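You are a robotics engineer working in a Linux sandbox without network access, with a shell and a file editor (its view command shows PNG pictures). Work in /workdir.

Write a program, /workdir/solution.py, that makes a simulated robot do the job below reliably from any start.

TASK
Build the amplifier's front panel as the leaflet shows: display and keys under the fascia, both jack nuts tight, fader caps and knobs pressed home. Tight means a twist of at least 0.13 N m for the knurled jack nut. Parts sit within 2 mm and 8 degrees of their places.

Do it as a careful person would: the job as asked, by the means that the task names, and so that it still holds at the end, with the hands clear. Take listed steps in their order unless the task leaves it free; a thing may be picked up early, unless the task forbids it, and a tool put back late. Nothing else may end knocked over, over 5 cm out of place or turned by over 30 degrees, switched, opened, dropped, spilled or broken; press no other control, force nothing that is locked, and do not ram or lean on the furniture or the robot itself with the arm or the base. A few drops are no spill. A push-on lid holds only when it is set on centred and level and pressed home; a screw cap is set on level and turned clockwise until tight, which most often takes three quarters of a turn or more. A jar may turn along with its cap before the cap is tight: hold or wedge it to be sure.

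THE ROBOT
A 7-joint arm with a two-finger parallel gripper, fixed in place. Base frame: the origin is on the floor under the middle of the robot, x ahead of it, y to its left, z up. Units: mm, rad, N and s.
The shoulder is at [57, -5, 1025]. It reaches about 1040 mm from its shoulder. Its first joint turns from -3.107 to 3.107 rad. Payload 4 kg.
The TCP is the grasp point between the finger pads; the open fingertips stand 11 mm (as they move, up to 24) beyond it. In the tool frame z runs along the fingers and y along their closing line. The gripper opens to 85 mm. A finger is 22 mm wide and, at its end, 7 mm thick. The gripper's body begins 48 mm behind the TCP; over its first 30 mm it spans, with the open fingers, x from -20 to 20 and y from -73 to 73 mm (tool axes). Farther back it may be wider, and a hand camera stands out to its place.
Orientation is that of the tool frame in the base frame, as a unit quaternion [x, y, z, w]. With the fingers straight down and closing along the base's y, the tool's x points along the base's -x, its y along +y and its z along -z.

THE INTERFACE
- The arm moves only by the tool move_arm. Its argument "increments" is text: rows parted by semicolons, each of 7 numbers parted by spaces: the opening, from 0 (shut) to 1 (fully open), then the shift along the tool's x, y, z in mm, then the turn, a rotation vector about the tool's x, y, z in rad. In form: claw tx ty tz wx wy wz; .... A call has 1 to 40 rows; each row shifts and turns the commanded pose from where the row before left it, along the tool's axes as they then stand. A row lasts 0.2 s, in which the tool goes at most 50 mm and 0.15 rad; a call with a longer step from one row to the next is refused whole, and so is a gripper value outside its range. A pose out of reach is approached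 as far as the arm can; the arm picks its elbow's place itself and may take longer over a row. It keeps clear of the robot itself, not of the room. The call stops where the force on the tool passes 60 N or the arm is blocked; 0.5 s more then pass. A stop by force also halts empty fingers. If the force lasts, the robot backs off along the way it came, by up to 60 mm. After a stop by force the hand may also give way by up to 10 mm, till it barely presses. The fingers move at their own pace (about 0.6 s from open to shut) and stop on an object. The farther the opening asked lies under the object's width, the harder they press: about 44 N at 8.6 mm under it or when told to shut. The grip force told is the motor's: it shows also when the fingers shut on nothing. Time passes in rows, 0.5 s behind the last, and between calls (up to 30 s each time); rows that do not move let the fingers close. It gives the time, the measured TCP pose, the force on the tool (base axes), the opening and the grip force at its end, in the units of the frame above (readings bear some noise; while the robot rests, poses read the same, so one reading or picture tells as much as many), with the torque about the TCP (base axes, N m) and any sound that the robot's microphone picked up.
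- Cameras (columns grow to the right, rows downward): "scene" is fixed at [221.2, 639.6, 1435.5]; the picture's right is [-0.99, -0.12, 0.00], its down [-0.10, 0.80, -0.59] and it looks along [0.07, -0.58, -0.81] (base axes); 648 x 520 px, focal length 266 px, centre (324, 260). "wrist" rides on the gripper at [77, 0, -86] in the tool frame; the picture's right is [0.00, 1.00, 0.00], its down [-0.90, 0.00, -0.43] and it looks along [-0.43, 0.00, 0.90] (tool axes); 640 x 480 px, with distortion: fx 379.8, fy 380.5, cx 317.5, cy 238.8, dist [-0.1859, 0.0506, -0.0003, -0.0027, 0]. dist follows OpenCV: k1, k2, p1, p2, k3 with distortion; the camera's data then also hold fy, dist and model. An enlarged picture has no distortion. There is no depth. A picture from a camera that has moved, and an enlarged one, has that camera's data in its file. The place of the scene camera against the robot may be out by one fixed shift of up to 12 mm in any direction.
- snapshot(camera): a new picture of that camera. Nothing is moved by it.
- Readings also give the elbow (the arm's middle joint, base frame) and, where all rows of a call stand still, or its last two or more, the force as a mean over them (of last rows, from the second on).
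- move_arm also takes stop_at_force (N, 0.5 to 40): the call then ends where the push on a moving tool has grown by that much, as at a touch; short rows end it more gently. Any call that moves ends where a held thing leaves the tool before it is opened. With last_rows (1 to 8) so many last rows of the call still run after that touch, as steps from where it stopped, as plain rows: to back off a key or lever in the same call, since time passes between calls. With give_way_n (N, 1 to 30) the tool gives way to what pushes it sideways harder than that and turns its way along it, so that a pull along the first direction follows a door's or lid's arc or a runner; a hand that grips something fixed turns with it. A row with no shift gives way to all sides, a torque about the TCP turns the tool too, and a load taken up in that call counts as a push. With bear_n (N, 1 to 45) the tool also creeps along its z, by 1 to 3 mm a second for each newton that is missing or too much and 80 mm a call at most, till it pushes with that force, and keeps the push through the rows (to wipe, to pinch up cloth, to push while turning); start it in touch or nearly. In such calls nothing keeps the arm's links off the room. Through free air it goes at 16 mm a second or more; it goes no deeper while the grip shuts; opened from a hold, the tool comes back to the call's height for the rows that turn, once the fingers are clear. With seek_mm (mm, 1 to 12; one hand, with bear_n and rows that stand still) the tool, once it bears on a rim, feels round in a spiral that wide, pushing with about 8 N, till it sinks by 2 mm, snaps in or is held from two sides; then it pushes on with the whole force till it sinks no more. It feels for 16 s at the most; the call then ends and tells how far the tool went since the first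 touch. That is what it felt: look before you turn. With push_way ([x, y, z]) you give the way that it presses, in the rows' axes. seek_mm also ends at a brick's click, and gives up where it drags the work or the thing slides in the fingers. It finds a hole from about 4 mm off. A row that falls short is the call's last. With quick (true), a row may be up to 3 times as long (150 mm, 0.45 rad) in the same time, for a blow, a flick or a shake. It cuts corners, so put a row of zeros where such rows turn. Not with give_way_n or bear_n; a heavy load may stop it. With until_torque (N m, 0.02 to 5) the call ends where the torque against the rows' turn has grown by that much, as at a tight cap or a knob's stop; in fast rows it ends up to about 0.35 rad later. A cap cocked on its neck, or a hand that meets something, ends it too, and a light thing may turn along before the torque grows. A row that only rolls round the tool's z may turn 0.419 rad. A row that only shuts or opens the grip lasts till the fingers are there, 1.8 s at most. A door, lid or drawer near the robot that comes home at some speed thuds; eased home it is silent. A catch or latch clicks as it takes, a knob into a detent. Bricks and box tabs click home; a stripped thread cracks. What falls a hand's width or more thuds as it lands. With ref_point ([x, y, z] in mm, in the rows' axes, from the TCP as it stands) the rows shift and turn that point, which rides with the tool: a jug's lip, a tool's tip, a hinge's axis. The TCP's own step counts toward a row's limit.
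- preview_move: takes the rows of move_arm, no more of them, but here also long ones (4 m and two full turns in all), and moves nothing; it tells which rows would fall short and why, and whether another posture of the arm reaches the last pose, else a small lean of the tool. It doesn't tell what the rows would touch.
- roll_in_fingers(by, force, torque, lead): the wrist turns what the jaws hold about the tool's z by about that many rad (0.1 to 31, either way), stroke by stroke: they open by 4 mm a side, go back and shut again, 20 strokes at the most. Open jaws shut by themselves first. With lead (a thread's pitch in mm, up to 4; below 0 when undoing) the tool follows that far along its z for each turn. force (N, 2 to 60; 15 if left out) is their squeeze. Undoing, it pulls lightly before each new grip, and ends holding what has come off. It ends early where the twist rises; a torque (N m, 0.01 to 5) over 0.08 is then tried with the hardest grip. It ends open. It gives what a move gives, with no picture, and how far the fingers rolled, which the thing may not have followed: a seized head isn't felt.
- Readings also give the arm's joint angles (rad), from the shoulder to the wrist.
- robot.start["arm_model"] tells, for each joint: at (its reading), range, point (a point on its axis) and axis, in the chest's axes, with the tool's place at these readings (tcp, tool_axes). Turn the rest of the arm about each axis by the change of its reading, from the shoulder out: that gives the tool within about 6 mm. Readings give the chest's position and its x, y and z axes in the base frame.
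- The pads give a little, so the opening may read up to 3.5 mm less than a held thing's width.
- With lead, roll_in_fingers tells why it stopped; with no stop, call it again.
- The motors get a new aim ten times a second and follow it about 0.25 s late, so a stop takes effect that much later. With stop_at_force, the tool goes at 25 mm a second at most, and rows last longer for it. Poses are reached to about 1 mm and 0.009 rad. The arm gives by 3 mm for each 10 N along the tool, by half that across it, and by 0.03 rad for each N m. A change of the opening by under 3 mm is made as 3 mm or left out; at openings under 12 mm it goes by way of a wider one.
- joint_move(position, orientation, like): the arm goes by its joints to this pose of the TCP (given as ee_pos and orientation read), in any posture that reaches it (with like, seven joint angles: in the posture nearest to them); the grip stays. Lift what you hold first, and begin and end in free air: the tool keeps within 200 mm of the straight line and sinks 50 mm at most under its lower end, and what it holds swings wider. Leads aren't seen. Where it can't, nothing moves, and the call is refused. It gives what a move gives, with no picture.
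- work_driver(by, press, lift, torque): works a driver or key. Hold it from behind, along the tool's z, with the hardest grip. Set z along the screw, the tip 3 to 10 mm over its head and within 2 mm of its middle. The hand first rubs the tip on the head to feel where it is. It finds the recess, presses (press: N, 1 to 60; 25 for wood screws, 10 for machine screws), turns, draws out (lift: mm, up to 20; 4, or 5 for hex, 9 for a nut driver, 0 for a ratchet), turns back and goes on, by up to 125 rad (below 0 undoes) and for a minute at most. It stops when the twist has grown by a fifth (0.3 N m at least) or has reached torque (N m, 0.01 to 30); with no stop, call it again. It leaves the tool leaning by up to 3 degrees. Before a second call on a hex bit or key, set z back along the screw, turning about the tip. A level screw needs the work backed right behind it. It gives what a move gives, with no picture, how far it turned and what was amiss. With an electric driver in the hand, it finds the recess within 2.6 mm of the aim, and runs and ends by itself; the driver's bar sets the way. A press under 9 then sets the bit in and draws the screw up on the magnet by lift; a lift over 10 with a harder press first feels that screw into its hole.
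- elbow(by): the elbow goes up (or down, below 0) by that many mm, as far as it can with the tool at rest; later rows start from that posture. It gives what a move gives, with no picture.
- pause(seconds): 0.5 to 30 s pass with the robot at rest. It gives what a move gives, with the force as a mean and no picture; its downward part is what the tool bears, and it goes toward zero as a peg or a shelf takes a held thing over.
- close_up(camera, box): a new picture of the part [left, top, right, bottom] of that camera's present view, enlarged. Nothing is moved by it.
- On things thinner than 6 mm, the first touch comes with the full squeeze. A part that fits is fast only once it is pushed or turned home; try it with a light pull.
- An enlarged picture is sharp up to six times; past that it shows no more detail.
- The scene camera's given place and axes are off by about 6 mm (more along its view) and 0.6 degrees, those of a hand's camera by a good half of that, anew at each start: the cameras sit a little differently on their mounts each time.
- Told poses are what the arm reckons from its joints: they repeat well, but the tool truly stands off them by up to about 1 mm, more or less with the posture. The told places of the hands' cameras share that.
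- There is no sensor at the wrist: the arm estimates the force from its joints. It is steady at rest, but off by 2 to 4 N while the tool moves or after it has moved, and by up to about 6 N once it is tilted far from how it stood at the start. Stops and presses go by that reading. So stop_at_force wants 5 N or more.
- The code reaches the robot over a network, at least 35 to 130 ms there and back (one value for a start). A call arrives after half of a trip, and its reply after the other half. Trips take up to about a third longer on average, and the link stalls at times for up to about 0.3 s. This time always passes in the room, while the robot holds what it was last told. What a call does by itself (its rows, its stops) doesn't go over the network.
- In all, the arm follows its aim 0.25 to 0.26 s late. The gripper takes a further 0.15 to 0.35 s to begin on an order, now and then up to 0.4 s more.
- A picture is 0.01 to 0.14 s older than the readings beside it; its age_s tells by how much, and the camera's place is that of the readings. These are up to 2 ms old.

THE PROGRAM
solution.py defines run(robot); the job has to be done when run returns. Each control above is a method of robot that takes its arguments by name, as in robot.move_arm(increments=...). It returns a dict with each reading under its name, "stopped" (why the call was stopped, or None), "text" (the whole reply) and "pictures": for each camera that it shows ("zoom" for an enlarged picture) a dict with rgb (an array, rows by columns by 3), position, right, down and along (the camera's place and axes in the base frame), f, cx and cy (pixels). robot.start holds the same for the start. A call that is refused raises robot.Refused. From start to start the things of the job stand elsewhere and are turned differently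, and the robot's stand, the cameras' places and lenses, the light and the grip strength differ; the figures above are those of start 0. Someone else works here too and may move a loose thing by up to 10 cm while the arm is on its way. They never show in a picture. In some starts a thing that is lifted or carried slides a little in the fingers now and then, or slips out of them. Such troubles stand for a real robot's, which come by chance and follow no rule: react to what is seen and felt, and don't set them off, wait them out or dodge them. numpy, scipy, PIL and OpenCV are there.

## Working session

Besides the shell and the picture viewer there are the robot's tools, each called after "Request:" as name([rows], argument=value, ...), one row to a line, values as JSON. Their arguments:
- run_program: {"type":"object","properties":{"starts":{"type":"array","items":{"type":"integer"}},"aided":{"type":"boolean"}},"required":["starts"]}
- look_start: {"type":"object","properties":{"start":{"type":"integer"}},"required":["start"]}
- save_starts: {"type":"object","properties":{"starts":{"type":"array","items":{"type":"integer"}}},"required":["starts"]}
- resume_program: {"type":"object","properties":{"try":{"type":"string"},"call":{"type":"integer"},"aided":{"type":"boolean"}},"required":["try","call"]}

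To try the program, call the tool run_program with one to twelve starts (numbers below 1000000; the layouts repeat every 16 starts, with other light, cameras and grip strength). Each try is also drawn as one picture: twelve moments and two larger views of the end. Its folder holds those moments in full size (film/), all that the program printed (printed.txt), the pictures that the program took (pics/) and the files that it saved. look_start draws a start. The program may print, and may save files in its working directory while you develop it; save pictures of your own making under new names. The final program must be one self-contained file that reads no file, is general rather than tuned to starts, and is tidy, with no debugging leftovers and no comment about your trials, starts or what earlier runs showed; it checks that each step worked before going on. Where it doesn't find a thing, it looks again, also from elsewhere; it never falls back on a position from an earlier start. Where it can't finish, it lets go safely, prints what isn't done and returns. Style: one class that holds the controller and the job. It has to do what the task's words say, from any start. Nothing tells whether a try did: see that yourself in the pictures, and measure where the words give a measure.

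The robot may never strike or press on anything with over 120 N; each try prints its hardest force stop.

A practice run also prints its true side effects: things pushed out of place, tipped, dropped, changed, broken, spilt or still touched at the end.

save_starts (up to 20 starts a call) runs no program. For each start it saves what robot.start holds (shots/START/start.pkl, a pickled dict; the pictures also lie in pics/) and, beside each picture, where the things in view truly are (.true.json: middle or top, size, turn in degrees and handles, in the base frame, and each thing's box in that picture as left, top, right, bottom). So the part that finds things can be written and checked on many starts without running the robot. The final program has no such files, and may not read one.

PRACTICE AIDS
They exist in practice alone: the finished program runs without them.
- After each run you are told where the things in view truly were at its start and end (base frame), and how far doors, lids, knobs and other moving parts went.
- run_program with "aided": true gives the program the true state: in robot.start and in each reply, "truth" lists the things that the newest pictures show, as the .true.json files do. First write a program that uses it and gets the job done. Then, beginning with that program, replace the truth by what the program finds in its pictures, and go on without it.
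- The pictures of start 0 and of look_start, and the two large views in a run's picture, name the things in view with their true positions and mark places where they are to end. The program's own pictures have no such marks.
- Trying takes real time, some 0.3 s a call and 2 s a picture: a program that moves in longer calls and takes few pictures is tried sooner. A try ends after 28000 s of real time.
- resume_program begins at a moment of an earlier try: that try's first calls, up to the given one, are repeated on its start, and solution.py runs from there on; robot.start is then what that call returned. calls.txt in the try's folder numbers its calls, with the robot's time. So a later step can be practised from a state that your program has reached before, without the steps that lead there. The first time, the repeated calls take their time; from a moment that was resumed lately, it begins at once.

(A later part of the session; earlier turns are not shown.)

```bash
cd /workdir && cat dev/p1_geometry.py dev/p2_parts.py
```

```text
"""Assemble the amplifier's front panel as its leaflet shows.

The hand camera does the measuring: edge models of the parts are fitted to its
pictures. The "panel frame" lies under the middle of the control board, on the
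blue job board, with x to the right of the lettering and y to its top.
Lengths are in mm; poses are 4 x 4 matrices.
"""
import contextlib
import functools
import itertools
import math
import re
from types import SimpleNamespace as Record

import cv2
import numpy as np
from scipy.optimize import least_squares
from scipy.spatial.transform import Rotation

PI = math.pi
UP = np.array([0.0, 0.0, 1.0])


# ---------------------------------------------------------------- rigid motions

def rigid(axes=np.eye(3), origin=(0, 0, 0)):
    pose = np.eye(4)
    pose[:3, :3], pose[:3, 3] = axes, origin
    return pose


def shift(x=0.0, y=0.0, z=0.0):
    return rigid(origin=(x, y, z))


def turn(x=0.0, y=0.0, z=0.0):
    return rigid(cv2.Rodrigues(np.array([x, y, z], float))[0])


def inverse(pose):
    return rigid(pose[:3, :3].T, -pose[:3, :3].T @ pose[:3, 3])


def carry(pose, points):
    return np.asarray(points, float) @ pose[:3, :3].T + pose[:3, 3]


def motion(six):
    return shift(*six[:3]) @ turn(*six[3:])


def six_of(pose):
    return np.r_[pose[:3, 3], Rotation.from_matrix(pose[:3, :3]).as_rotvec()]


def heading(pose):
    return math.atan2(pose[1, 0], pose[0, 0])


def lean(pose):
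    return np.arccos(np.clip(pose[..., 2, 2], -1, 1))


def wrap(angle, period=2 * PI):
    return (angle + period / 2) % period - period / 2


def unit(vectors):
    return vectors / (np.linalg.norm(vectors, axis=-1, keepdims=True) + 1e-9)


# ---------------------------------------------------------------- edge models
# A shape holds edge samples and convex hulls. An edge sample is a row of: point,
# tangent, the normals of its two faces, whether it shows only as a silhouette,
# whether it is brighter outside (1), inside (-1) or either (0), and its radius.

def oblong(x, y, length, width):
    return np.array([[-1, -1], [1, -1], [1, 1], [-1, 1]]) * [length / 2, width / 2] + [x, y]


def disc(x, y, diameter, sides=None):
    sides = sides or (12 if diameter < 12 else 32)
    angle = np.arange(sides) * 2 * PI / sides
    return np.c_[np.cos(angle), np.sin(angle)] * diameter / 2 / math.cos(PI / sides) + [x, y]


def samples(start, end, face_a, face_b, pitch, smooth=0, sign=0, radius=0.0):
    count = max(1, round(np.linalg.norm(end - start) / pitch))
    share = (np.arange(count) + 0.7) / (count + 0.4)
    rest = np.r_[unit(end - start), face_a, face_b, smooth, sign, radius]
    return np.c_[start + share[:, None] * (end - start), np.tile(rest, (count, 1))]


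def mark(outline, z, sign, pitch=3.0, facing=UP):
    """A line on a level face: a hole's rim or the border of a print."""
    corners = np.c_[outline, np.full(len(outline), z)]
    edges = [samples(a, b, facing, facing, pitch, sign=sign)
             for a, b in zip(corners, np.roll(corners, -1, 0))]
    return Record(edges=np.vstack(edges), hulls=[], corners=[])


def prism(outline, foot, top, pitch=3.0, show="all", sign=0, radius=0.0):
    """An upright convex body; show is "all" its edges, its "outline", its "top" rim or "none"."""
    low = np.c_[outline, np.full(len(outline), foot)]
    high = low + (top - foot) * UP
    sides = unit(np.cross(np.roll(low, -1, 0) - low, UP))
    hull = np.vstack([np.c_[sides, (sides * low).sum(1)], [0, 0, 1, top], [0, 0, -1, -foot]])
    edges = [np.zeros((0, 15))]
    smooth = show == "outline"
    for i in range(len(outline) if show != "none" else 0):
        edges.append(samples(high[i - 1], high[i], UP, sides[i - 1], pitch, smooth, sign, radius))
        if show != "top":
            edges.append(samples(low[i - 1], low[i], -UP, sides[i - 1], pitch, smooth, 0, radius))
            edges.append(samples(low[i], high[i], sides[i - 1], sides[i], pitch, smooth or len(outline) > 4,
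                                 0, radius * (len(outline) == 4)))
    return Record(edges=np.vstack(edges), hulls=[hull], corners=[np.vstack([low, high])])


def joined(*shapes):
    return Record(edges=np.vstack([s.edges for s in shapes]), hulls=[h for s in shapes for h in s.hulls],
                  corners=[c for s in shapes for c in s.corners])


def moved(hulls, pose):
    normals = [h[:, :3] @ pose[:3, :3].T for h in hulls]
    return [np.c_[n, h[:, 3] + n @ pose[:3, 3]] for n, h in zip(normals, hulls)]


def placed(shape, pose):
    """The shape, moved to a pose."""
    edges = shape.edges.copy()
    edges[:, :12] = (edges[:, :12].reshape(-1, 3) @ pose[:3, :3].T).reshape(-1, 12)
    edges[:, :3] += pose[:3, 3]
    return Record(edges=edges, hulls=moved(shape.hulls, pose), corners=[carry(pose, c) for c in shape.corners])


def hidden(points, eye, hulls):
    """Which points have one of the hulls between them and the eye."""
    result = np.zeros(len(points), bool)
    for hull in hulls:
        depth = hull[:, 3] - 0.15 - points @ hull[:, :3].T
        rate = (eye - points) @ hull[:, :3].T
        share = depth / np.where(np.abs(rate) < 1e-9, 1e-9, rate)
        enter = np.where(rate < -1e-9, share, 0).max(1).clip(0)
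        leave = np.where(rate > -1e-9, share, 1).min(1).clip(None, 1)
        result |= enter < leave
    return result


def seen_from(eye, edges, hulls):
    """The edge samples that show from the eye, each moved to where its rounded edge appears."""
    sight, face_a, face_b = unit(eye - edges[:, :3]), edges[:, 6:9], edges[:, 9:12]
    a, b = (sight * face_a).sum(1) > 0.1, (sight * face_b).sum(1) > 0.1
    shown = np.where(edges[:, 12] > 0, a ^ b, a | b)
    shown[shown] = ~hidden(edges[shown, :3], eye, hulls)
    edges, outward = edges[shown], (face_a + face_b)[shown]
    grazing = np.cross(edges[:, 3:6], sight[shown])
    bulge = unit(np.where((a ^ b)[shown, None], grazing * (grazing * outward).sum(1, keepdims=True), outward))
    edges[:, :3] += edges[:, 14:] * (bulge - outward)
    return edges


def tip_reach(opening):
    """How far the fingertips stand beyond the TCP at an opening."""
    return math.sqrt(57.5 ** 2 - (opening / 2 - 5.5) ** 2) - 33.3


def finger_hulls(opening, margin):
    """Bounds of the pads, the fingers behind them, their links and the palm, in the tool frame."""
    tip, half = tip_reach(opening), opening / 2
    blocks = [(38, -55, 55, -90, -56)]
    for side in (-1, 1):
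        blocks += [(11.5, side * (half + 0.3), side * (half + 7), tip - 38, tip),
                   (8.5, side * (half + 6), side * (half + 14), tip - 38, tip - 5),
                   (20, side * (half + 2), side * (half + 39), -60, tip - 36)]
    return [prism(oblong(0, (a + b) / 2, 2 * (x + margin), abs(b - a) + 2 * margin), foot - margin, top + margin,
                  show="none").hulls[0] for x, a, b, foot, top in blocks]
# ---------------------------------------------------------------- the product

FRONT_ROW, BACK_ROW, FADER_ROW = -22.0, 22.0, 20.0
KEY_PLACES = {"blue": (-82, FRONT_ROW), "green": (-56, FRONT_ROW), "yellow": (-30, FRONT_ROW),
              "white": (-4, FRONT_ROW), "red": (-124, BACK_ROW)}
TONE_PLACES = {"blue": (26, FRONT_ROW), "green": (56, FRONT_ROW), "red": (86, FRONT_ROW)}
VOLUME_PLACE = (112, 19)
JACK_PLACES = ((-116, FRONT_ROW), (116, FRONT_ROW))
FADER_PLACES = ((-25, 26), (-1, 18), (23, 13), (47, 20), (71, 28))
DISPLAY_PLACE = (-74, BACK_ROW)
SWITCH_TOP, RAIL_TOP, STEM_TOP, SOCKET_TOP, JACK_TOP, LEVER_TOP, SHAFT_TOP = 26.3, 35.8, 35.9, 33.6, 47.2, 49.9, 55.0
KEY_BRIM = 17.2
PLATE, HANDLE_X, HANDLE_Y, HANDLE_TOP = 3.0, 150.0, 32.0, 35.0


def board_shape():
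    bodies = [prism(oblong(0, 0, 336, 104), 0, 8, 16, "top"),
              prism(oblong(0, 0, 300, 84), 8, 21, show="none"),
              prism(oblong(*DISPLAY_PLACE, 60, 12), 21, SOCKET_TOP, show="none")]
    for side in (-1, 1):
        bodies.append(prism(oblong(side * 150.5, 0, 9, 84), 8, RAIL_TOP, 8, "top"))
    for x, y in FADER_PLACES:
        bodies += [prism(oblong(x, FADER_ROW, 8.7, 39.8), 21, 31.8, 5, "top", -1),
                   prism(oblong(x, y, 1.8, 4.8), 31.8, LEVER_TOP, show="none")]
    for place in KEY_PLACES.values():
        bodies += [prism(oblong(*place, 13, 13), 21, SWITCH_TOP, 5, "top"),
                   prism(oblong(*place, 3.9, 3.9), SWITCH_TOP, STEM_TOP, 2, "top", -1)]
    for place in (*TONE_PLACES.values(), VOLUME_PLACE):
        bodies += [prism(disc(*place, 15.2, 16), 21, 35.6, show="top", sign=-1),
                   prism(disc(*place, 6), 35.6, SHAFT_TOP - 1, show="none"),
                   mark(disc(*place, 4.15, 8), SHAFT_TOP, -1)]
    for place in JACK_PLACES:
        bodies += [prism(oblong(*place, 15.9, 15.9), 21, RAIL_TOP, 5, "top"),
                   prism(disc(*place, 9.4), RAIL_TOP, JACK_TOP - 0.5, show="none"),
                   mark(disc(*place, 5.8), JACK_TOP, 1)]
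    return joined(*bodies)


def fascia_shape():
    holes = [oblong(*place, 15.6, 15.6) for place in KEY_PLACES.values()]
    holes += [oblong(x, FADER_ROW, 4.05, 33.8) for x, _ in FADER_PLACES]
    holes += [disc(*place, 7.4) for place in (*TONE_PLACES.values(), VOLUME_PLACE)]
    holes += [disc(*place, 10.8) for place in JACK_PLACES] + [oblong(*DISPLAY_PLACE, 68.1, 24.6)]
    bodies = [prism(oblong(0, 0, 320, 88), 0, PLATE, 5, "top")] + [mark(h, PLATE, 0, 4) for h in holes]
    for side in (-1, 1):
        x = side * HANDLE_X
        bodies += [prism(oblong(x, 0, 9, 73), HANDLE_TOP - 9, HANDLE_TOP, show="none")]
        bodies += [prism(disc(x, y, 9), PLATE, HANDLE_TOP, show="none") for y in (-HANDLE_Y, HANDLE_Y)]
    return joined(*bodies)


BOARD, FASCIA = board_shape(), fascia_shape()
FASCIA_SEAT = shift(z=RAIL_TOP)
COVER = joined(placed(FASCIA, FASCIA_SEAT), prism(oblong(0, 0, 320, 88), 8, RAIL_TOP + PLATE, show="none"))
COVERED_BOARD = joined(BOARD, COVER)
JOB_BOARD = prism(oblong(0, -95, 716, 336), -9, 0, show="none")
FOAM = prism(oblong(-243, -218, 90, 36), 0, 10, show="none")
BENCH_TOP, BENCH_EDGE, LEAFLET_LEFT, LEAFLET_FOOT = -9.0, -302.0, -185.0, 87.0
BENCH_HEIGHT = 750.0

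# Log ratios to the job board's blue: red over green, blue over green, and brightness.
COLOURS = {"red": (1.0, -0.18, -0.35), "green": (-0.4, -0.55, -0.4), "blue": (-0.15, 0.33, -0.25),
           "yellow": (0.35, -0.95, 0.05), "brass": (0.3, -0.6, -0.15), "white": (0.2, -0.2, 0.35),
           "silver": (0.2, -0.22, 0.2), "black": (0.12, -0.14, -0.5), "bare": (0, 0, 0)}


def underside(outline):
    return mark(outline[::-1], 0, -1, 1.5, -UP)


# Each kind of loose part stands on z = 0 of its own frame. It is held between its middle and pinch;
# symmetry is the turn about z that leaves it the same (0: any); rests are the turns that lay it on
# its other faces. In the panel frame, it meets what takes it at the height peg, has surely
# entered it under the height entry, and is home at seat.
UPRIGHT, ON_SIDE, ON_END, ON_HEAD = (0, 0, 0), (PI / 2, 0, 0), (0, PI / 2, 0), (PI, 0, 0)
KEY = Record(
    name="key cap", size=(14, 14, 18), middle=9, pinch=12.5, symmetry=PI / 2, rests=[(1.66, 0, 0), ON_HEAD],
    peg=STEM_TOP, entry=32.6, seat=28.8, colours=list(KEY_PLACES),
    shape=joined(prism(oblong(0, 0, KEY_BRIM, KEY_BRIM), 0, 1.3, 2, "outline"),
                 prism(oblong(0, 0, 13.9, 13.9), 1.3, 6.9, 2, "top"),
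                 prism(oblong(0, 0, 13, 13), 6.9, 18, 2), underside(oblong(0, 0, 5, 5))))
NUT = Record(
    name="jack nut", size=(18, 18, 9), middle=4.5, pinch=4.5, symmetry=0, rests=[ON_SIDE, ON_HEAD],
    peg=JACK_TOP, entry=46.6, seat=RAIL_TOP + PLATE, colours=["brass"],
    shape=joined(prism(disc(0, 0, 17.4), 0, 9.2), mark(disc(0, 0, 10.65, 24), 9.2, 1),
                 underside(disc(0, 0, 10.65, 24))))
FADER = Record(
    name="fader cap", size=(12, 16, 14), middle=7, pinch=8.5, symmetry=PI, rests=[ON_SIDE, ON_END, ON_HEAD],
    peg=LEVER_TOP, entry=46, seat=39.9, colours=["black"],
    shape=joined(prism(oblong(0, 0, 11.9, 16), 0, 9.55, 2), prism(oblong(0, 0, 11.1, 15.25), 9.55, 14.1, 2, "outline"),
                 mark(oblong(0, 0, 11, 1.5), 14.29, -1, 1.5)))
TONE = Record(
    name="tone knob", size=(18, 18, 19), middle=9.5, pinch=10.5, symmetry=0, rests=[ON_SIDE, ON_HEAD],
    peg=SHAFT_TOP, entry=50, seat=40.0, colours=list(TONE_PLACES),
    shape=joined(prism(disc(0, 0, 18.1), 0, 15.3, show="outline"), prism(disc(0, 0, 18.8), 15.3, 16.3, show="top"),
                 prism(disc(0, 0, 15.1), 16.3, 19, show="top"), underside(disc(0, 0, 8))))
VOLUME = Record(
    name="volume knob", size=(32, 32, 20), middle=10, pinch=11, symmetry=0, rests=[ON_SIDE, ON_HEAD],
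    peg=SHAFT_TOP, entry=50, seat=40.0, colours=["silver"],
    shape=joined(prism(disc(0, 0, 31.6), 0.45, 19.65), prism(disc(0, 0, 28), 0, 20, show="none"),
                 underside(disc(0, 0, 8))))
DISPLAY_BODY = prism(oblong(0, 0, 66, 22), 9, 17, radius=1.0)
DISPLAY = Record(
    name="display", size=(66, 22, 17), middle=12.85, pinch=11, symmetry=2 * PI,
    rests=[(1.53, 0, 0), (-1.53, 0, 0), ON_HEAD], peg=SOCKET_TOP, entry=31.4, seat=24.9, colours=["black"],
    shape=joined(DISPLAY_BODY, mark(oblong(0, 0, 60, 18), 17.3, 1),
                 *[prism(disc(x, 0, 2), 0, 9, show="outline") for x in (-25, 25)]))
ON_PINS = [(0.68, 0, 0), (-0.68, 0, 0)]
SMALL_KINDS = (KEY, NUT, FADER, TONE, VOLUME)
```

```bash
cd /workdir && sed -n 1,330p dev/p5_job.py
```

```text
    # ------------------------------------------------------------ finding the parts

    def covers(self):
        """The hulls of the big things on the bench."""
        hulls = moved(prism(oblong(0, 0, 340, 108), 0, 40).hulls + prism(oblong(-243, -218, 94, 40), 0, 11).hulls, self.panel)
        if self.fascia is not None:
            hulls += moved(prism(oblong(0, 0, 326, 94), 0, 8).hulls + FASCIA.hulls, self.fascia)
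        return hulls + self.mounted_hulls(self.panel)

    def mounted_hulls(self, panel):
        return [hull for kind, seat in self.mounted for hull in moved(kind.shape.hulls, panel @ seat)]

    def take_stock(self, view, thorough=False):
        """Bring the list of loose parts up to date with a wide view."""
        plan = plan_of(view, self.panel, self.covers())
        seen = things_in(view, plan, thorough)
        self.loose = seen + [thing for thing in self.loose if not appearance(thing.kind, thing.pose, plan).whole
                             and not any(overlap(thing, other) for other in seen)]
        return plan

    def survey(self, effort=0):
        """Look over the whole bench, with each effort from elsewhere; gives the views."""
        self.claw = 1.0
        views = []
        for x, y in ((0, 60), (0, -60), (260, -20), (260, -225), (0, -245), (-260, -225), (-260, -20)):
            self.travel(self.viewpoint(carry(self.panel, (x, y, 0)), 300 - 15 * effort,
                                       -PI / 2 + 0.25 * (0, 0, 1, -1)[effort], 0.55 if y > 0 else (0.15, 0.3)[effort % 2]))
            views.append(self.look())
            keep("survey", views[-1])  #D
        if not self.covered:
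            found = fascia_in(views, rough_fascia(views, self.panel))
            note("fascia %.2f" % found.support, self.show(found.pose))  #D
            self.fascia = found.pose if found.support > 0.55 else None
        if not self.mounted:
            self.display = rough_display(views, self.panel)
        for view in views:
            self.take_stock(view, effort > 0)
            view.cache.clear()
        note("stock", self.stock())  #D
        return views

    def inspect(self, guess):
        """Look closely at a guessed part and at its neighbours; gives the parts that are truly there."""
        point = middle_of(guess)
        self.claw = 1.0
        self.travel(self.viewpoint(point, 215, rise=0.0))
        view = self.look()
        keep("wide", view)  #D
        plan = self.take_stock(view)
        guesses = [guess] + [thing for thing in self.loose if np.linalg.norm(middle_of(thing) - point) < 50]
        things = []
        for index, guess in enumerate(guesses):
            if not any(overlap(guess, thing) for thing in things):
                self.loose = [thing for thing in self.loose if not overlap(guess, thing)]
                view = self.look(middle_of(guess), 75)
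                thing = identify(guess, view, plan)
                keep("close", view, **(dict(kind=thing.kind.name, pose=thing.pose) if thing else {}))  #D
                if thing and not any(overlap(thing, other) for other in things):
                    things.append(thing)
        self.loose += things
        return things

    def find_small(self, kind, colour):
        """Inspect the likeliest places for a part, until it is found."""
        tried = []
        for _ in range(5):
            guesses = [thing for thing in self.loose if not any(overlap(thing, other) for other in tried)
                       and thing.colour == colour]
            if not guesses:
                break
            tried.append(max(guesses, key=lambda thing: thing.merit + (thing.kind is kind)))
            for thing in self.inspect(tried[-1]):
                if thing.kind is kind and thing.colour == colour:
                    return thing if lean(thing.pose) < 0.3 else self.find_fallen(kind, colour, thing.pose)
        return None

    def views_of(self, point, width, angles=((-PI / 2, -0.1, 0.35), (-PI / 2, -0.1, -0.35), (-PI / 2, 0.65, 0))):
        """Close views of a point from several sides."""
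        self.claw = 1.0
        views = []
        for yaw, pitch, roll in angles:
            self.travel(self.viewpoint(point, 230, yaw, pitch, roll))
            views.append(self.look(point, width))
        return views

    def find_display(self, guess):
        """Measure the display near a guess, looking from the front at one whose print does not show."""
        middle = carry(guess, DISPLAY.middle * UP)
        views = self.views_of(middle, 140)
        found = display_in(views, guess)
        for _ in range(2):
            face = found.pose[:3, 2] @ self.panel[:3, :3]
            if found.support < 0.3 or face[2] < -0.5 or lettering(found.pose, views) > 0.1:
                break
            fronts = [(math.atan2(-face[1], -face[0]) + aside, -0.2, 0) for aside in span(0.6, 0.3)]
            views += self.views_of(middle, 140, [min(fronts, key=lambda a: self.strain(self.viewpoint(middle, 230, *a)))])
            found = display_in(views, guess)
        note("display %.2f" % found.support, self.show(found.pose))  #D
        for view in views: keep("display", view, kind="display", pose=found.pose, guess=guess)  #D
        thing = Record(kind=DISPLAY, colour="black", pose=found.pose, merit=lettering(found.pose, views))
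        return thing if found.support > 0.45 else None

    def find_fallen(self, kind, colour, guess):
        """Measure a small part that may lie anyhow, and on anything, near a guess."""
        views = self.views_of(carry(guess, kind.middle * UP), 110)
        blockers = moved((COVERED_BOARD if self.covered else BOARD).hulls, self.panel) + self.mounted_hulls(self.panel)
        found = tumbled_in(views, kind, guess, blockers)
        thing = Record(kind=kind, colour=colour, pose=found.pose, merit=found.support)
        looks = appearance(kind, found.pose, plan_of(self.look(), self.panel, []))
        mounted = any(overlap(thing, Record(kind=other, pose=self.panel @ seat)) for other, seat in self.mounted)
        note("tumbled %.2f" % found.support, looks.colour, mounted, self.show(found.pose), "lean %.2f" % lean(found.pose))  #D
        for view in views: keep("tumbled", view, kind=kind.name, pose=found.pose, guess=guess)  #D
        likely = found.support > (0.52 if looks.match > 0.2 else 0.65)
        return thing if likely and looks.colour == colour and not mounted else None

    def find_moved(self, kind, colour, seat, views):
        """Look for a part wherever a survey differs from the earlier one, and for a fallen one on its peg too."""
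        top = RAIL_TOP + PLATE if self.covered else SWITCH_TOP
        guesses = list(newcomers(kind, colour, self.earlier, views, top, self.mounted_hulls(np.eye(4))))
        for guess in guesses + [self.panel @ seat @ shift(z=8)] * self.fallen:
            thing = self.find_display(guess) if kind is DISPLAY else self.find_fallen(kind, colour, guess)
            if thing:
                return thing
        return None

    def find_listed(self, kind, colour):
        return self.find_display(self.display) if kind is DISPLAY else self.find_small(kind, colour)

    def find(self, kind, colour, seat):
        """Find a part where it was last seen or, if it is not there or has fallen, anywhere on the bench."""
        thing = None if self.fallen else self.find_listed(kind, colour)
        for effort in range(4):
            thing = thing or self.find_moved(kind, colour, seat, self.survey(effort)) or self.find_listed(kind, colour)
        if not thing:
            raise RuntimeError(f"no {colour} {kind.name} was found")
        return thing

    def panel_in(self, view, blockers=()):
        """Measure the panel frame anew in a view: the job board creeps, and the arm's errors vary by place."""
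        shape, hulls = COVERED_BOARD if self.covered else BOARD, [*self.mounted_hulls(self.panel), *blockers]
        rough = search(shape, [self.panel], grid(6, 0.5), [view], 0.5, 300).pose
        near, far = [fit(shape, pose, [view], (1.5, 1.5, 0.5, 0.003, 0.003, 0.005), (2, 1.5, 1, 0.7), hulls)
                     for pose in (self.panel, rough)]
        found = far if far.support > near.support + 0.1 else near
        note("  panel %.2f" % found.support, found.count, six_of(inverse(self.panel) @ found.pose) * S)  #D
        keep("panel", view, **{"covered" if self.covered else "board": found.pose})  #D
        if found.support < 0.48:
            return self.panel
        if self.covered:
            # The fascia has play, so the controls and what sits on them have the last word.
            controls = joined(BOARD, *[placed(kind.shape, seat) for kind, seat in self.mounted])
            found = fit(controls, found.pose, [view], (0.4, 0.4, 0, 0, 0, 0), (1.5, 1, 0.7),
                        [*moved(COVER.hulls, found.pose), *blockers])
        self.panel = shift(*found.pose[:2, 3], self.panel[2, 3]) @ turn(z=heading(found.pose))
        self.fascia = self.panel @ FASCIA_SEAT if self.covered else self.fascia
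        return found.pose

    # ------------------------------------------------------------ taking and setting down

    def room(self, apart=None, fascia=True):
        """The heights of everything on the bench, but for a part that is to be taken."""
        bodies = [(thing.kind.shape, thing.pose) for thing in self.loose if apart is None or not overlap(thing, apart)]
        bodies += [(kind.shape, self.panel @ seat) for kind, seat in self.mounted]
        if fascia and self.fascia is not None:
            bodies.append((FASCIA, self.fascia))
        return height_map(self.panel, bodies, apart)

    def awkwardness(self, room, tools, openings):
        """The costs of poses of the hand; infinite where it is out of reach or touches something."""
        tools = np.array(tools)
        slants = np.abs(tools[..., 2, 1])
        costs = np.where((slants < 0.4) & (lean(tools) > PI / 2), 2 * slants, np.inf)
        for failed in self.failed_grips:
            costs += 2 * np.all(np.abs(tools - failed) < (0.3, 0.3, 0.3, 8), (-2, -1))
        for cost in (self.strain, lambda poses: crowding(room, poses, openings)):
            possible = costs < np.inf
            if possible.any():
                costs[possible] += cost(tools[possible])
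        return costs

    def cheapest(self, room, poses, grasp, gap):
        """The least cost of a grasp at any of a thing's poses, and that pose."""
        costs = self.awkwardness(room, poses @ grasp.tool, (grasp.width, grasp.width + gap))
        return costs.min(), poses[costs.argmin()]

    def plan(self, room, starts, goals, grasps):
        """The best grasp that takes a thing from one of the starts to one of the goals, if any."""
        fingers = np.array([grasp.tool[:3, 2] for grasp in grasps])
        first, last = [np.arccos((-fingers @ np.array(poses)[:, 2, :3].T).max(1).clip(-1, 1)) for poses in (starts, goals)]
        bounds = first + 2 * last + [grasp.cost for grasp in grasps]
        best = Record(cost=np.inf)
        for index in np.argsort(bounds):
            if bounds[index] > min(best.cost, 5):
                break
            grasp = grasps[index]
            taking, start = self.cheapest(room, starts, grasp, TAKE_GAP)
            if taking < np.inf:
                leaving, goal = self.cheapest(room, goals, grasp, RELEASE_GAP)
                if grasp.cost + taking + 2 * leaving < best.cost:
                    best = Record(cost=grasp.cost + taking + 2 * leaving, grasp=grasp, gap=TAKE_GAP, start=start, goal=goal)
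        return best if best.cost < np.inf else None

    def bench_poses(self, room, kind, rests):
        """Poses in which a part may be put down on the job board: by rest, by place, and by those that look alike."""
        places = [self.panel @ shift(*spot) @ turn(z=yaw) for spot in free_spots(room, max(22, kind.size[0] / 2))
                  for yaw in np.arange(0, 2 * PI, PI / 6)]
        return np.array([np.array(places)[:, None] @ alike(kind, resting(kind, rest), PI / 2) for rest in rests])

    def plan_stopover(self, room, thing, goals):
        """The first leg of the cheapest way to a goal on which a part is laid down once or more, at last face up."""
        kind, grasps = thing.kind, grasps_of(thing.kind)
        face_up = ON_PINS if kind is DISPLAY else [UPRIGHT]
        stops = self.bench_poses(room, kind, face_up + kind.rests)
        at_stops = np.stack([self.awkwardness(room, stops @ grasp.tool, (grasp.width, grasp.width + TAKE_GAP))
                             for grasp in grasps], -1)
        legs = np.array([1 + grasp.cost for grasp in grasps])
        onward = np.array([2 * self.cheapest(room, goals, grasp, RELEASE_GAP)[0] for grasp in grasps])
        to_go = np.full(stops.shape[:2], np.inf)
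        for rests in (len(face_up), None, None, None):
            to_go[:rests] = np.minimum(to_go, (at_stops + legs + onward).min((2, 3)))[:rests]
            ways = (2 * at_stops + to_go[..., None, None]).reshape(-1, len(grasps))
            onward = ways.min(0)
        starts, best = alike(kind, thing.pose), Record(cost=np.inf)
        for index, gap in itertools.product(np.argsort(legs + onward), (TAKE_GAP, RELEASE_GAP)):
            cost = legs[index] + onward[index] + (gap < TAKE_GAP)
            if cost < best.cost:
                taking, start = self.cheapest(room, starts, grasps[index], gap)
                if cost + taking < best.cost:
                    best = Record(cost=cost + taking, grasp=grasps[index], gap=gap, start=start,
                                  goal=stops.reshape(-1, 4, 4)[ways[:, index].argmin()])
        if best.cost == np.inf:
            raise RuntimeError(f"the {kind.name} lies where the hand cannot take it")
        return best

    @property
    def holding(self):
        return self.load is not None and self.reading["width"] > 0.6 * self.load.width

    def grip(self, tool, grasp):
        """Go down to a pose and shut the fingers; true if they hold something of the right width."""
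        opening = self.claw * FULL_OPENING
        self.settle(shift(z=22) @ tool)
        if self.move(tool, stride=4, stop_at_force=10):
            self.set_opening(0)
            drift = six_of(inverse(tool) @ self.tool) * [1, 0, 1, 0, 1, 0]
            note("  grip", self.reading["width"], drift * S, self.reading["force"])  #D
            if abs(self.reading["width"] - grasp.width) < 2.5:
                self.load = Record(kind=None, width=grasp.width, held=inverse(grasp.tool @ motion(drift)))
                return True
            self.set_opening(opening)
        self.failed_grips.append(tool)
        return False

    def take(self, thing, plan):
        """Take a part, if it still lies where it was seen."""
        grasp = plan.grasp
        self.claw = min(1.0, (grasp.width + plan.gap) / FULL_OPENING)
        self.travel(shift(z=32) @ plan.start @ grasp.tool)
        view = self.look(middle_of(thing), 2 * max(thing.kind.size) + 20)
        found = refit(thing, view, 1.0)
        change = found.pose @ inverse(thing.pose)
        note("  take %.2f" % found.support, carry(change, middle_of(thing)) - middle_of(thing))  #D
        keep("take", view, kind=thing.kind.name, pose=found.pose)  #D
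        if found.support < 0.4 or not self.grip(change @ plan.start @ grasp.tool, grasp):
            return False
        self.loose = [other for other in self.loose if not overlap(thing, other)]
        self.load.kind, self.load.colour, self.fallen = thing.kind, thing.colour, False
        self.move(shift(z=25) @ self.aim, stride=12)
        return self.holding

    def bring(self, goal):
        """Carry the held part to a pose and see how it sits in the hand; true if it is still there."""
        kind = self.load.kind
        tool = goal @ inverse(self.load.held)
        if np.linalg.norm((tool - self.aim)[:2, 3]) < 10:
            self.move(tool)
        else:
            self.travel(tool)
        if self.holding:
            middle = carry(self.tool @ self.load.held, kind.middle * UP)
            held = held_in(self.look(middle, max(kind.size) + 38, self.reading["width"]), kind, self.load.held)
            self.load.held = self.load.held if held is None else held
        return self.holding

    def push(self, line, limit, floor):
        """Lower the tool toward a pose, giving way sideways, until a snap, a force or a height over the pose."""
        trace = []  #D
        while True:
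            force = np.array(self.reading["force"]) - self.unloaded
            miss = (line - self.tool)[:3, 3]
            trace.append("%.1f,%.1f,%.1f F%.0f,%.0f,%.0f" % (*-miss @ self.panel[:3, :3], *force @ self.panel[:3, :3]) + "!" * self.snapped)  #D
            if self.snapped or force[2] > limit or -miss[2] < floor or (line - self.aim)[2, 3] > limit + 10:
                break
            if force[2] < 5:
                step = shift(*0.6 * miss[:2], -2)
            else:
                step = shift(*(force - force.clip(-2, 2))[:2] / 3, -min(4, 1.5 + (limit - force[2]) / 2))
            if not self.follow(self.path(self.aim, step @ self.aim, 2)):
                break
        note("  push", " | ".join(trace))  #D
        return (self.tool - line)[2, 3]

    def ease(self):
        """Take the push off what the hand rests on."""
        self.follow(self.path(self.aim, self.tool, 8))

    def release(self):
        self.ease()
        self.set_opening(self.reading["width"] + RELEASE_GAP)
        self.load = None
        self.move(shift(z=32) @ self.aim, stride=10)

    def hover(self, pose):
        """Come to rest at a pose, ready to push from there."""
        self.settle(pose)
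        self.unloaded = np.array(self.reading["force"])
        self.snapped = False

    def set_down(self, goal):
        """Put the held part on the bench, at a pose."""
        load = self.load
        if self.bring(shift(z=25) @ goal):
            self.hover(shift(z=3) @ goal @ inverse(load.held))
            self.push(goal @ inverse(load.held), 4, -1.5)
            self.release()
            self.remember(load.kind, load.colour, goal)

    def remember(self, kind, colour, pose):
        if kind is DISPLAY:
```

```bash
cd /workdir && sed -n 331,643p dev/p5_job.py
```

```text
            self.display = shift(*carry(pose, kind.middle * UP) - kind.middle * UP) @ turn(z=heading(pose))
        else:
            self.loose.append(Record(kind=kind, colour=colour, pose=pose, merit=1.0))

    def put_away(self):
        """Put whatever the hand still holds on the bench, and mind if it has lost it."""
        if self.holding and not self.load.kind:
            self.move(shift(z=-100) @ self.aim, stride=4, stop_at_force=8)
            self.release()
        elif self.holding:
            room, load = self.room(), self.load
            goals = self.bench_poses(room, load.kind, [UPRIGHT] + load.kind.rests).reshape(-1, 4, 4)
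            costs = self.awkwardness(room, goals @ inverse(load.held), (load.width, load.width + RELEASE_GAP))
            self.set_down(goals[costs.argmin()])
        self.fallen |= self.load is not None
        self.load = None

    # ------------------------------------------------------------ putting the parts on

    def insert(self, seat):
        """Lower the held part on to its peg, feeling round for it; gives the tool's pose with the part home."""
        kind = self.load.kind
        top, entry = kind.peg - kind.seat, kind.entry - kind.seat
        ring = [(1.2 * math.cos(angle), 1.2 * math.sin(angle)) for angle in np.arange(6) * PI / 3]
        for offsets, leeway in (([(0, 0)], 0), ([(0, 0)] + ring, 0), (np.multiply([(0, 0)] + ring, 1.9), 0.8)):
            if not self.bring(shift(z=top + 16) @ self.panel @ seat):
                return None
            view = self.look(carry(self.panel @ seat, top * UP), 220, self.reading["width"])
            panel = self.panel_in(view, moved(kind.shape.hulls, view.tool @ self.load.held))
            for offset in offsets:
                line = shift(*offset) @ panel @ seat @ inverse(self.load.held)
                self.hover(shift(z=top + 2.5) @ line)
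                if not self.holding:
                    return None
                height = self.push(line, 20 if kind is DISPLAY else 9, entry - 2)
                rubs = self.reading["force"][2] - self.unloaded[2] > 4
                if height < entry + leeway and (rubs or kind is not DISPLAY):
                    return line
                self.ease()
        return None

    def press(self, kind, seat):
        """Press on a part with the shut fingertips until it snaps."""
        top = self.panel @ seat @ shift(z=kind.size[2])
        poses = [self.leaned_into_reach(top @ pointing_down(yaw) @ shift(z=-tip_reach(0)), top[:3, 3])
                 for yaw in np.arange(0, 2 * PI, PI / 4)]
        line = poses[self.awkwardness(self.room(), shift(z=3) @ poses, (0,)).argmin()]
        self.set_opening(0)
        self.travel(shift(z=16) @ line)
        self.hover(shift(z=9) @ line)
        touches = self.push(line, 32, -3) > -3
        for sink in (0.0, 1.5):
            if touches and not self.snapped:
                self.follow([shift(z=-sink * row) @ self.aim for row in range(10)], bear_n=HARDEST_PRESS,
                            push_way=(-self.aim[2, :3]).tolist())
                note("  hard", self.reading["force"], self.snapped)  #D
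        self.ease()
        self.move(shift(z=30) @ self.aim)

    def height_over(self, kind, seat):
        """How high over its seat a part is seen, or None if it is not at its place."""
        self.claw = 1.0
        point = carry(self.panel @ seat, kind.middle * UP)
        self.travel(self.viewpoint(point, 190, pitch=-0.15, rise=0.0))
        view = self.look(point, 130)
        pose = self.panel_in(view, moved(kind.shape.hulls, self.panel @ seat)) @ seat
        rough = search(kind.shape, [pose], np.outer(np.arange(-1, 7, 0.4), UP), [view], 0.5).pose
        found = fit(kind.shape, rough, [view], (0.3, 0.3, 1, 0.01, 0.01, 0.02), (1, 0.7, 0.5), self.mounted_hulls(self.panel))
        note("  check %.2f" % found.support, six_of(inverse(pose) @ found.pose) * S)  #D
        keep("check", view, kind=kind.name, pose=found.pose)  #D
        self.fallen = bool(found.support < 0.3)
        return None if self.fallen else (found.pose - pose)[2, 3]

    def put_on(self, kind, colour, seat):
        """Fetch a part, turning it over where needed, and leave it on its peg; gives its pose there."""
        short = shift(z=3.5 if kind is DISPLAY else 0)
        for _ in range(12):
            thing = self.find(kind, colour, seat)
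            *miss, height = carry(inverse(self.panel @ seat), middle_of(thing))
            if math.hypot(*miss) < 2 and height - kind.middle < kind.entry - kind.seat and lean(thing.pose) < 0.15:
                return thing.pose
            room, goals = self.room(thing), alike(kind, self.panel @ seat @ short)
            face_up = thing.merit > 0.1 if kind is DISPLAY else lean(thing.pose) < 0.3
            plan = self.plan(room, alike(kind, thing.pose), goals, grasps_of(kind)) if face_up else None
            self.tell(plan)  #D
            if plan is None:
                plan = self.plan_stopover(room, thing, goals)
                self.tell(plan)  #D
                if self.take(thing, plan):
                    self.set_down(plan.goal)
            elif self.take(thing, plan):
                line = self.insert(inverse(self.panel) @ plan.goal @ inverse(short))
                if line is not None:
                    if kind is not NUT and self.load.width < 40:
                        self.push(line, 18 if kind is VOLUME else 30, -1.5)
                    pose = self.tool @ self.load.held
                    self.release()
                    return pose
            self.put_away()
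        raise RuntimeError(f"the {kind.name} would not go on")

    def install(self, kind, colour, place):
        """Put on a part that snaps home; one that lies on its seat after two hard presses is home too."""
        seat, height, presses = shift(*place, kind.seat), None, 0
        for _ in range(7):
            if height is None:
                self.snapped, presses = False, 0
                self.put_on(kind, colour, seat)
            else:
                self.press(kind, seat)
                presses += 1
            height = self.height_over(kind, seat)
            if height is not None and (self.snapped and height < 3.5 or presses > 1 and height < 1.5):
                self.mounted.append((kind, seat))
                return
        raise RuntimeError(f"the {kind.name} did not snap home")

    # ------------------------------------------------------------ the nuts

    def stroke_over(self, axis):
        """The longest clockwise swing round a nut that arm and room allow: its first pose and its angle."""
        room, best = self.room(), Record(merit=0.0)
        for pitch in span(0.3, 0.03):
            poses = [shift(*axis, self.panel[2, 3] + NUT.seat + 7) @ pointing_down(yaw, pitch) @ shift(z=-NUT_GRIP)
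                     for yaw in np.arange(2 * PI, -PI, -0.12)]
            costs = self.awkwardness(room, poses, (18, 18 + RELEASE_GAP))
            for count in range(6, 21):
                for first in range(len(poses) - count):
                    merit = count / (1 + costs[first:first + count].mean() + 4 * abs(pitch))
                    if merit > best.merit:
                        best = Record(merit=merit, first=poses[first], angle=0.12 * (count - 1))
        if not best.merit:
            raise RuntimeError("the hand has no room to turn the nut")
        note("  stroke %.2f" % best.angle, "lean %.2f" % lean(best.first @ DOWN), "roll %.2f" % self.posture(best.first)[6])  #D
        return best.first, best.angle

    def turn_nut(self, first, angle, press=0.0):
        """Open, swing back to the first pose, grip the nut and turn it."""
        def swing(pose, by):
            step = 0.33 if lean(first @ DOWN) + lean(pose @ DOWN) < 1e-6 else 0.14
            return spun(pose, np.linspace(0, by, 1 + math.ceil(abs(by) / step)), NUT_GRIP * UP)

        self.claw = NUT_OPENING / FULL_OPENING
        self.follow(swing(self.aim, six_of(first @ inverse(self.aim))[5]) + [first])
        note("  lag", six_of(inverse(first) @ self.tool) * S, end="")  #D
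        if not self.arrived():
            self.settle(first)
        forth = [first] + swing(shift(z=-press) @ first, -angle)
        self.follow([first] + forth, [self.claw] + [0.0] * len(forth))
        note("  turn %.2f" % angle, "w", self.reading["width"], self.reading["finger_force"], self.reading["force"], self.reading["clock"], "twist %.2f" % self.reading["torque"][2])  #D

    def bears_twist(self, first):
        """Whether the nut withstands a slow turn with more than the twist asked for."""
        self.turn_nut(first, 0.0)
        turned = self.follow(spun(first, -0.1 * np.arange(1, 7), NUT_GRIP * UP), until_torque=TIGHT_TWIST + TWIST_DOUBT)
        note("  tight", (self.reading["stopped"] or "no")[:17].replace("stopped in row ", ""))  #D
        return not turned

    def tighten(self, axis, height):
        """Screw down the nut that stands so high on a jack; true once it bears the twist asked for."""
        first, angle = self.stroke_over(axis)
        self.set_opening(18 + TAKE_GAP)
        self.travel(shift(z=22) @ first)
        self.set_opening(NUT_OPENING)
        self.settle(shift(z=14) @ first)
        tight = False
        if self.move(shift(z=height) @ first, stride=4, stop_at_force=10):
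            for turns in np.arange(0, height + 3, angle / (2 * PI)):
                self.turn_nut(shift(z=max(0.0, height - 1.2 - turns)) @ first, angle, 1.5 * (turns < 1.3))
                tight = turns > height + 0.7 and self.bears_twist(first) and self.bears_twist(first)
                if tight or self.reading["width"] < 14:
                    break
            self.spy()  #D
            # The wrist springs back from a stop, so the last strokes run on until the pads slip.
            for _ in range(3 * tight):
                self.turn_nut(first, angle)
            self.spy()  #D
        self.set_opening(NUT_OPENING)
        self.move(shift(z=35) @ self.aim, stride=10)
        return tight

    def install_nut(self, place):
        seat, height = shift(*place, NUT.seat), None
        for _ in range(4):
            if height is None:
                axis, height = carry(self.put_on(NUT, "brass", seat), 4 * UP)[:2], 5.2
            tight = self.tighten(axis, max(height, 1.0))
            height = self.height_over(NUT, seat)
            if tight and height is not None and height < 2:
                self.mounted.append((NUT, seat))
                return
        raise RuntimeError("the nut did not come tight")

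    # ------------------------------------------------------------ the fascia

    def fascia_near(self, pose, view, slack):
        found = fit(FASCIA, pose, [view], slack, (5, 4, 3, 2, 1.5, 1, 0.7), frame=view.tool)
        note("  fascia %.2f" % found.support, found.count, six_of(inverse(pose) @ found.pose) * S)  #D
        keep("fascia", view, fascia=found.pose)  #D
        return found.pose if found.support > 0.55 else None

    def carry_fascia(self, *poses):
        """Move the held fascia through poses and see how it sits in the hand; true if it is still there."""
        self.move(*[pose @ inverse(self.load.held) for pose in poses], stride=15, swing=0.08)
        if self.holding:
            view = self.look(opening=self.reading["width"])
            pose = self.fascia_near(view.tool @ self.load.held, view, (3, 1, 3, 0.02, 0.04, 0.02))
            self.load.held = self.load.held if pose is None else inverse(view.tool) @ pose
        return self.holding

    def plan_fascia(self):
        """The way to take the fascia to its seat or, if it leans too much for that, flatter down in front of it."""
        room = self.room(fascia=False)
        for goal in [FASCIA_SEAT] + [shift(0, -130, 45 * roll) @ turn(x=roll) for roll in np.arange(0, 0.8, 0.1)]:
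            plan = self.plan(room, [self.fascia], [self.panel @ goal], fascia_grasps())
            self.tell(plan)  #D
            if plan:
                return plan, goal is FASCIA_SEAT
        raise RuntimeError("the fascia lies where the hand cannot take it")

    def lay_fascia(self):
        """One try at taking the fascia by a handle and lowering it over the controls."""
        plan, direct = self.plan_fascia()
        tool = plan.grasp.tool
        self.claw = (8 + 2 * TAKE_GAP) / FULL_OPENING
        self.travel(shift(z=45) @ plan.goal @ tool)
        seat = self.panel_in(self.look()) @ FASCIA_SEAT
        self.travel(shift(z=50) @ self.fascia @ tool)
        start = self.fascia_near(self.fascia, self.look(), (2, 2, 1, 0.005, 0.005, 0.005))
        if start is None or not self.grip(start @ tool, plan.grasp):
            return
        level = seat[2, 3] + 45
        lifted = shift(z=level - start[2, 3]) @ start
        if not direct:
            self.carry_fascia(lifted, shift(z=level - plan.goal[2, 3]) @ plan.goal)
            return
        yaw = self.yaw_between(lifted @ tool, seat @ tool)
        turned = [shift(*lifted[:3, 3]) @ turn(z=heading(lifted) + yaw * share) for share in np.linspace(0, 1, 13)]
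        if not (self.carry_fascia(lifted) and self.carry_fascia(*turned, shift(z=45) @ seat)):
            return
        for _ in range(4):
            if not self.carry_fascia(shift(z=27) @ seat):
                return
            line = seat @ inverse(self.load.held)
            self.hover(shift(z=23) @ line)
            if self.push(line, 7, -2) < 2:
                break
            self.ease()
        self.release()

    def fascia_seated(self):
        self.claw = 1.0
        views = []
        for x, pitch in ((-90, -0.15), (90, 0.45)):
            self.travel(self.viewpoint(carry(self.panel, (x, 0, RAIL_TOP)), 190, pitch=pitch))
            views.append(self.look())
        seat = self.panel @ FASCIA_SEAT
        found = fit(FASCIA, seat, views, (2, 2, 4, 0.05, 0.03, 0.01), (5, 4, 3, 2, 1.5, 1, 0.7), self.mounted_hulls(self.panel))
        note("  seated %.2f" % found.support, six_of(inverse(seat) @ found.pose) * S)  #D
        for view in views: keep("seated", view, fascia=found.pose)  #D
        corners = np.c_[oblong(0, 0, 320, 88), np.zeros(4)]
        return found.support > 0.6 and np.abs(carry(found.pose, corners) - carry(seat, corners)).max() < 2.5

    def install_fascia(self):
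        for effort in range(5):
            if effort:
                self.survey(effort - 1)
            if self.fascia is not None:
                self.lay_fascia()
                self.put_away()
                if self.fascia_seated():
                    self.fascia, self.covered, self.fallen = self.panel @ FASCIA_SEAT, True, False
                    self.earlier = self.survey()
                    return
        raise RuntimeError("the fascia would not go on")

    # ------------------------------------------------------------ the job

    def steps(self):
        """The steps of the leaflet, in order."""
        step = functools.partial
        return ([("display", step(self.install, DISPLAY, "black", DISPLAY_PLACE))]
                + [(f"{colour} key", step(self.install, KEY, colour, place)) for colour, place in KEY_PLACES.items()]
                + [("fascia", self.install_fascia)]
                + [(f"nut {n}", step(self.install_nut, place)) for n, place in enumerate(JACK_PLACES, 1)]
                + [(f"fader cap {n}", step(self.install, FADER, "black", place)) for n, place in enumerate(FADER_PLACES, 1)]
                + [(f"{colour} tone knob", step(self.install, TONE, colour, place)) for colour, place in TONE_PLACES.items()]
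                + [("volume knob", step(self.install, VOLUME, "silver", VOLUME_PLACE))])

    def withdraw(self):
        if self.panel is not None:
            self.put_away()
            self.travel(self.viewpoint(carry(self.panel, (0, -20, 0)), 330))

    def build(self):
        left = self.steps()
        try:
            if self.panel is None:  #D
                self.prepare()  #D
            left = left[self.skip:]  #D
            #F self.find_panel()
            #F self.calibrate()
            #F self.earlier = self.survey()
            while left:
                self.checkpoint(left)  #D
                left[0][1]()
                del left[0]
        except (RuntimeError, self.robot.Refused) as trouble:
            print(f"Stopped: {trouble}. Not done: {', '.join(name for name, _ in left)}.")
        else:
            print("The front panel is built.")
        with contextlib.suppress(self.robot.Refused):
            self.withdraw()
```

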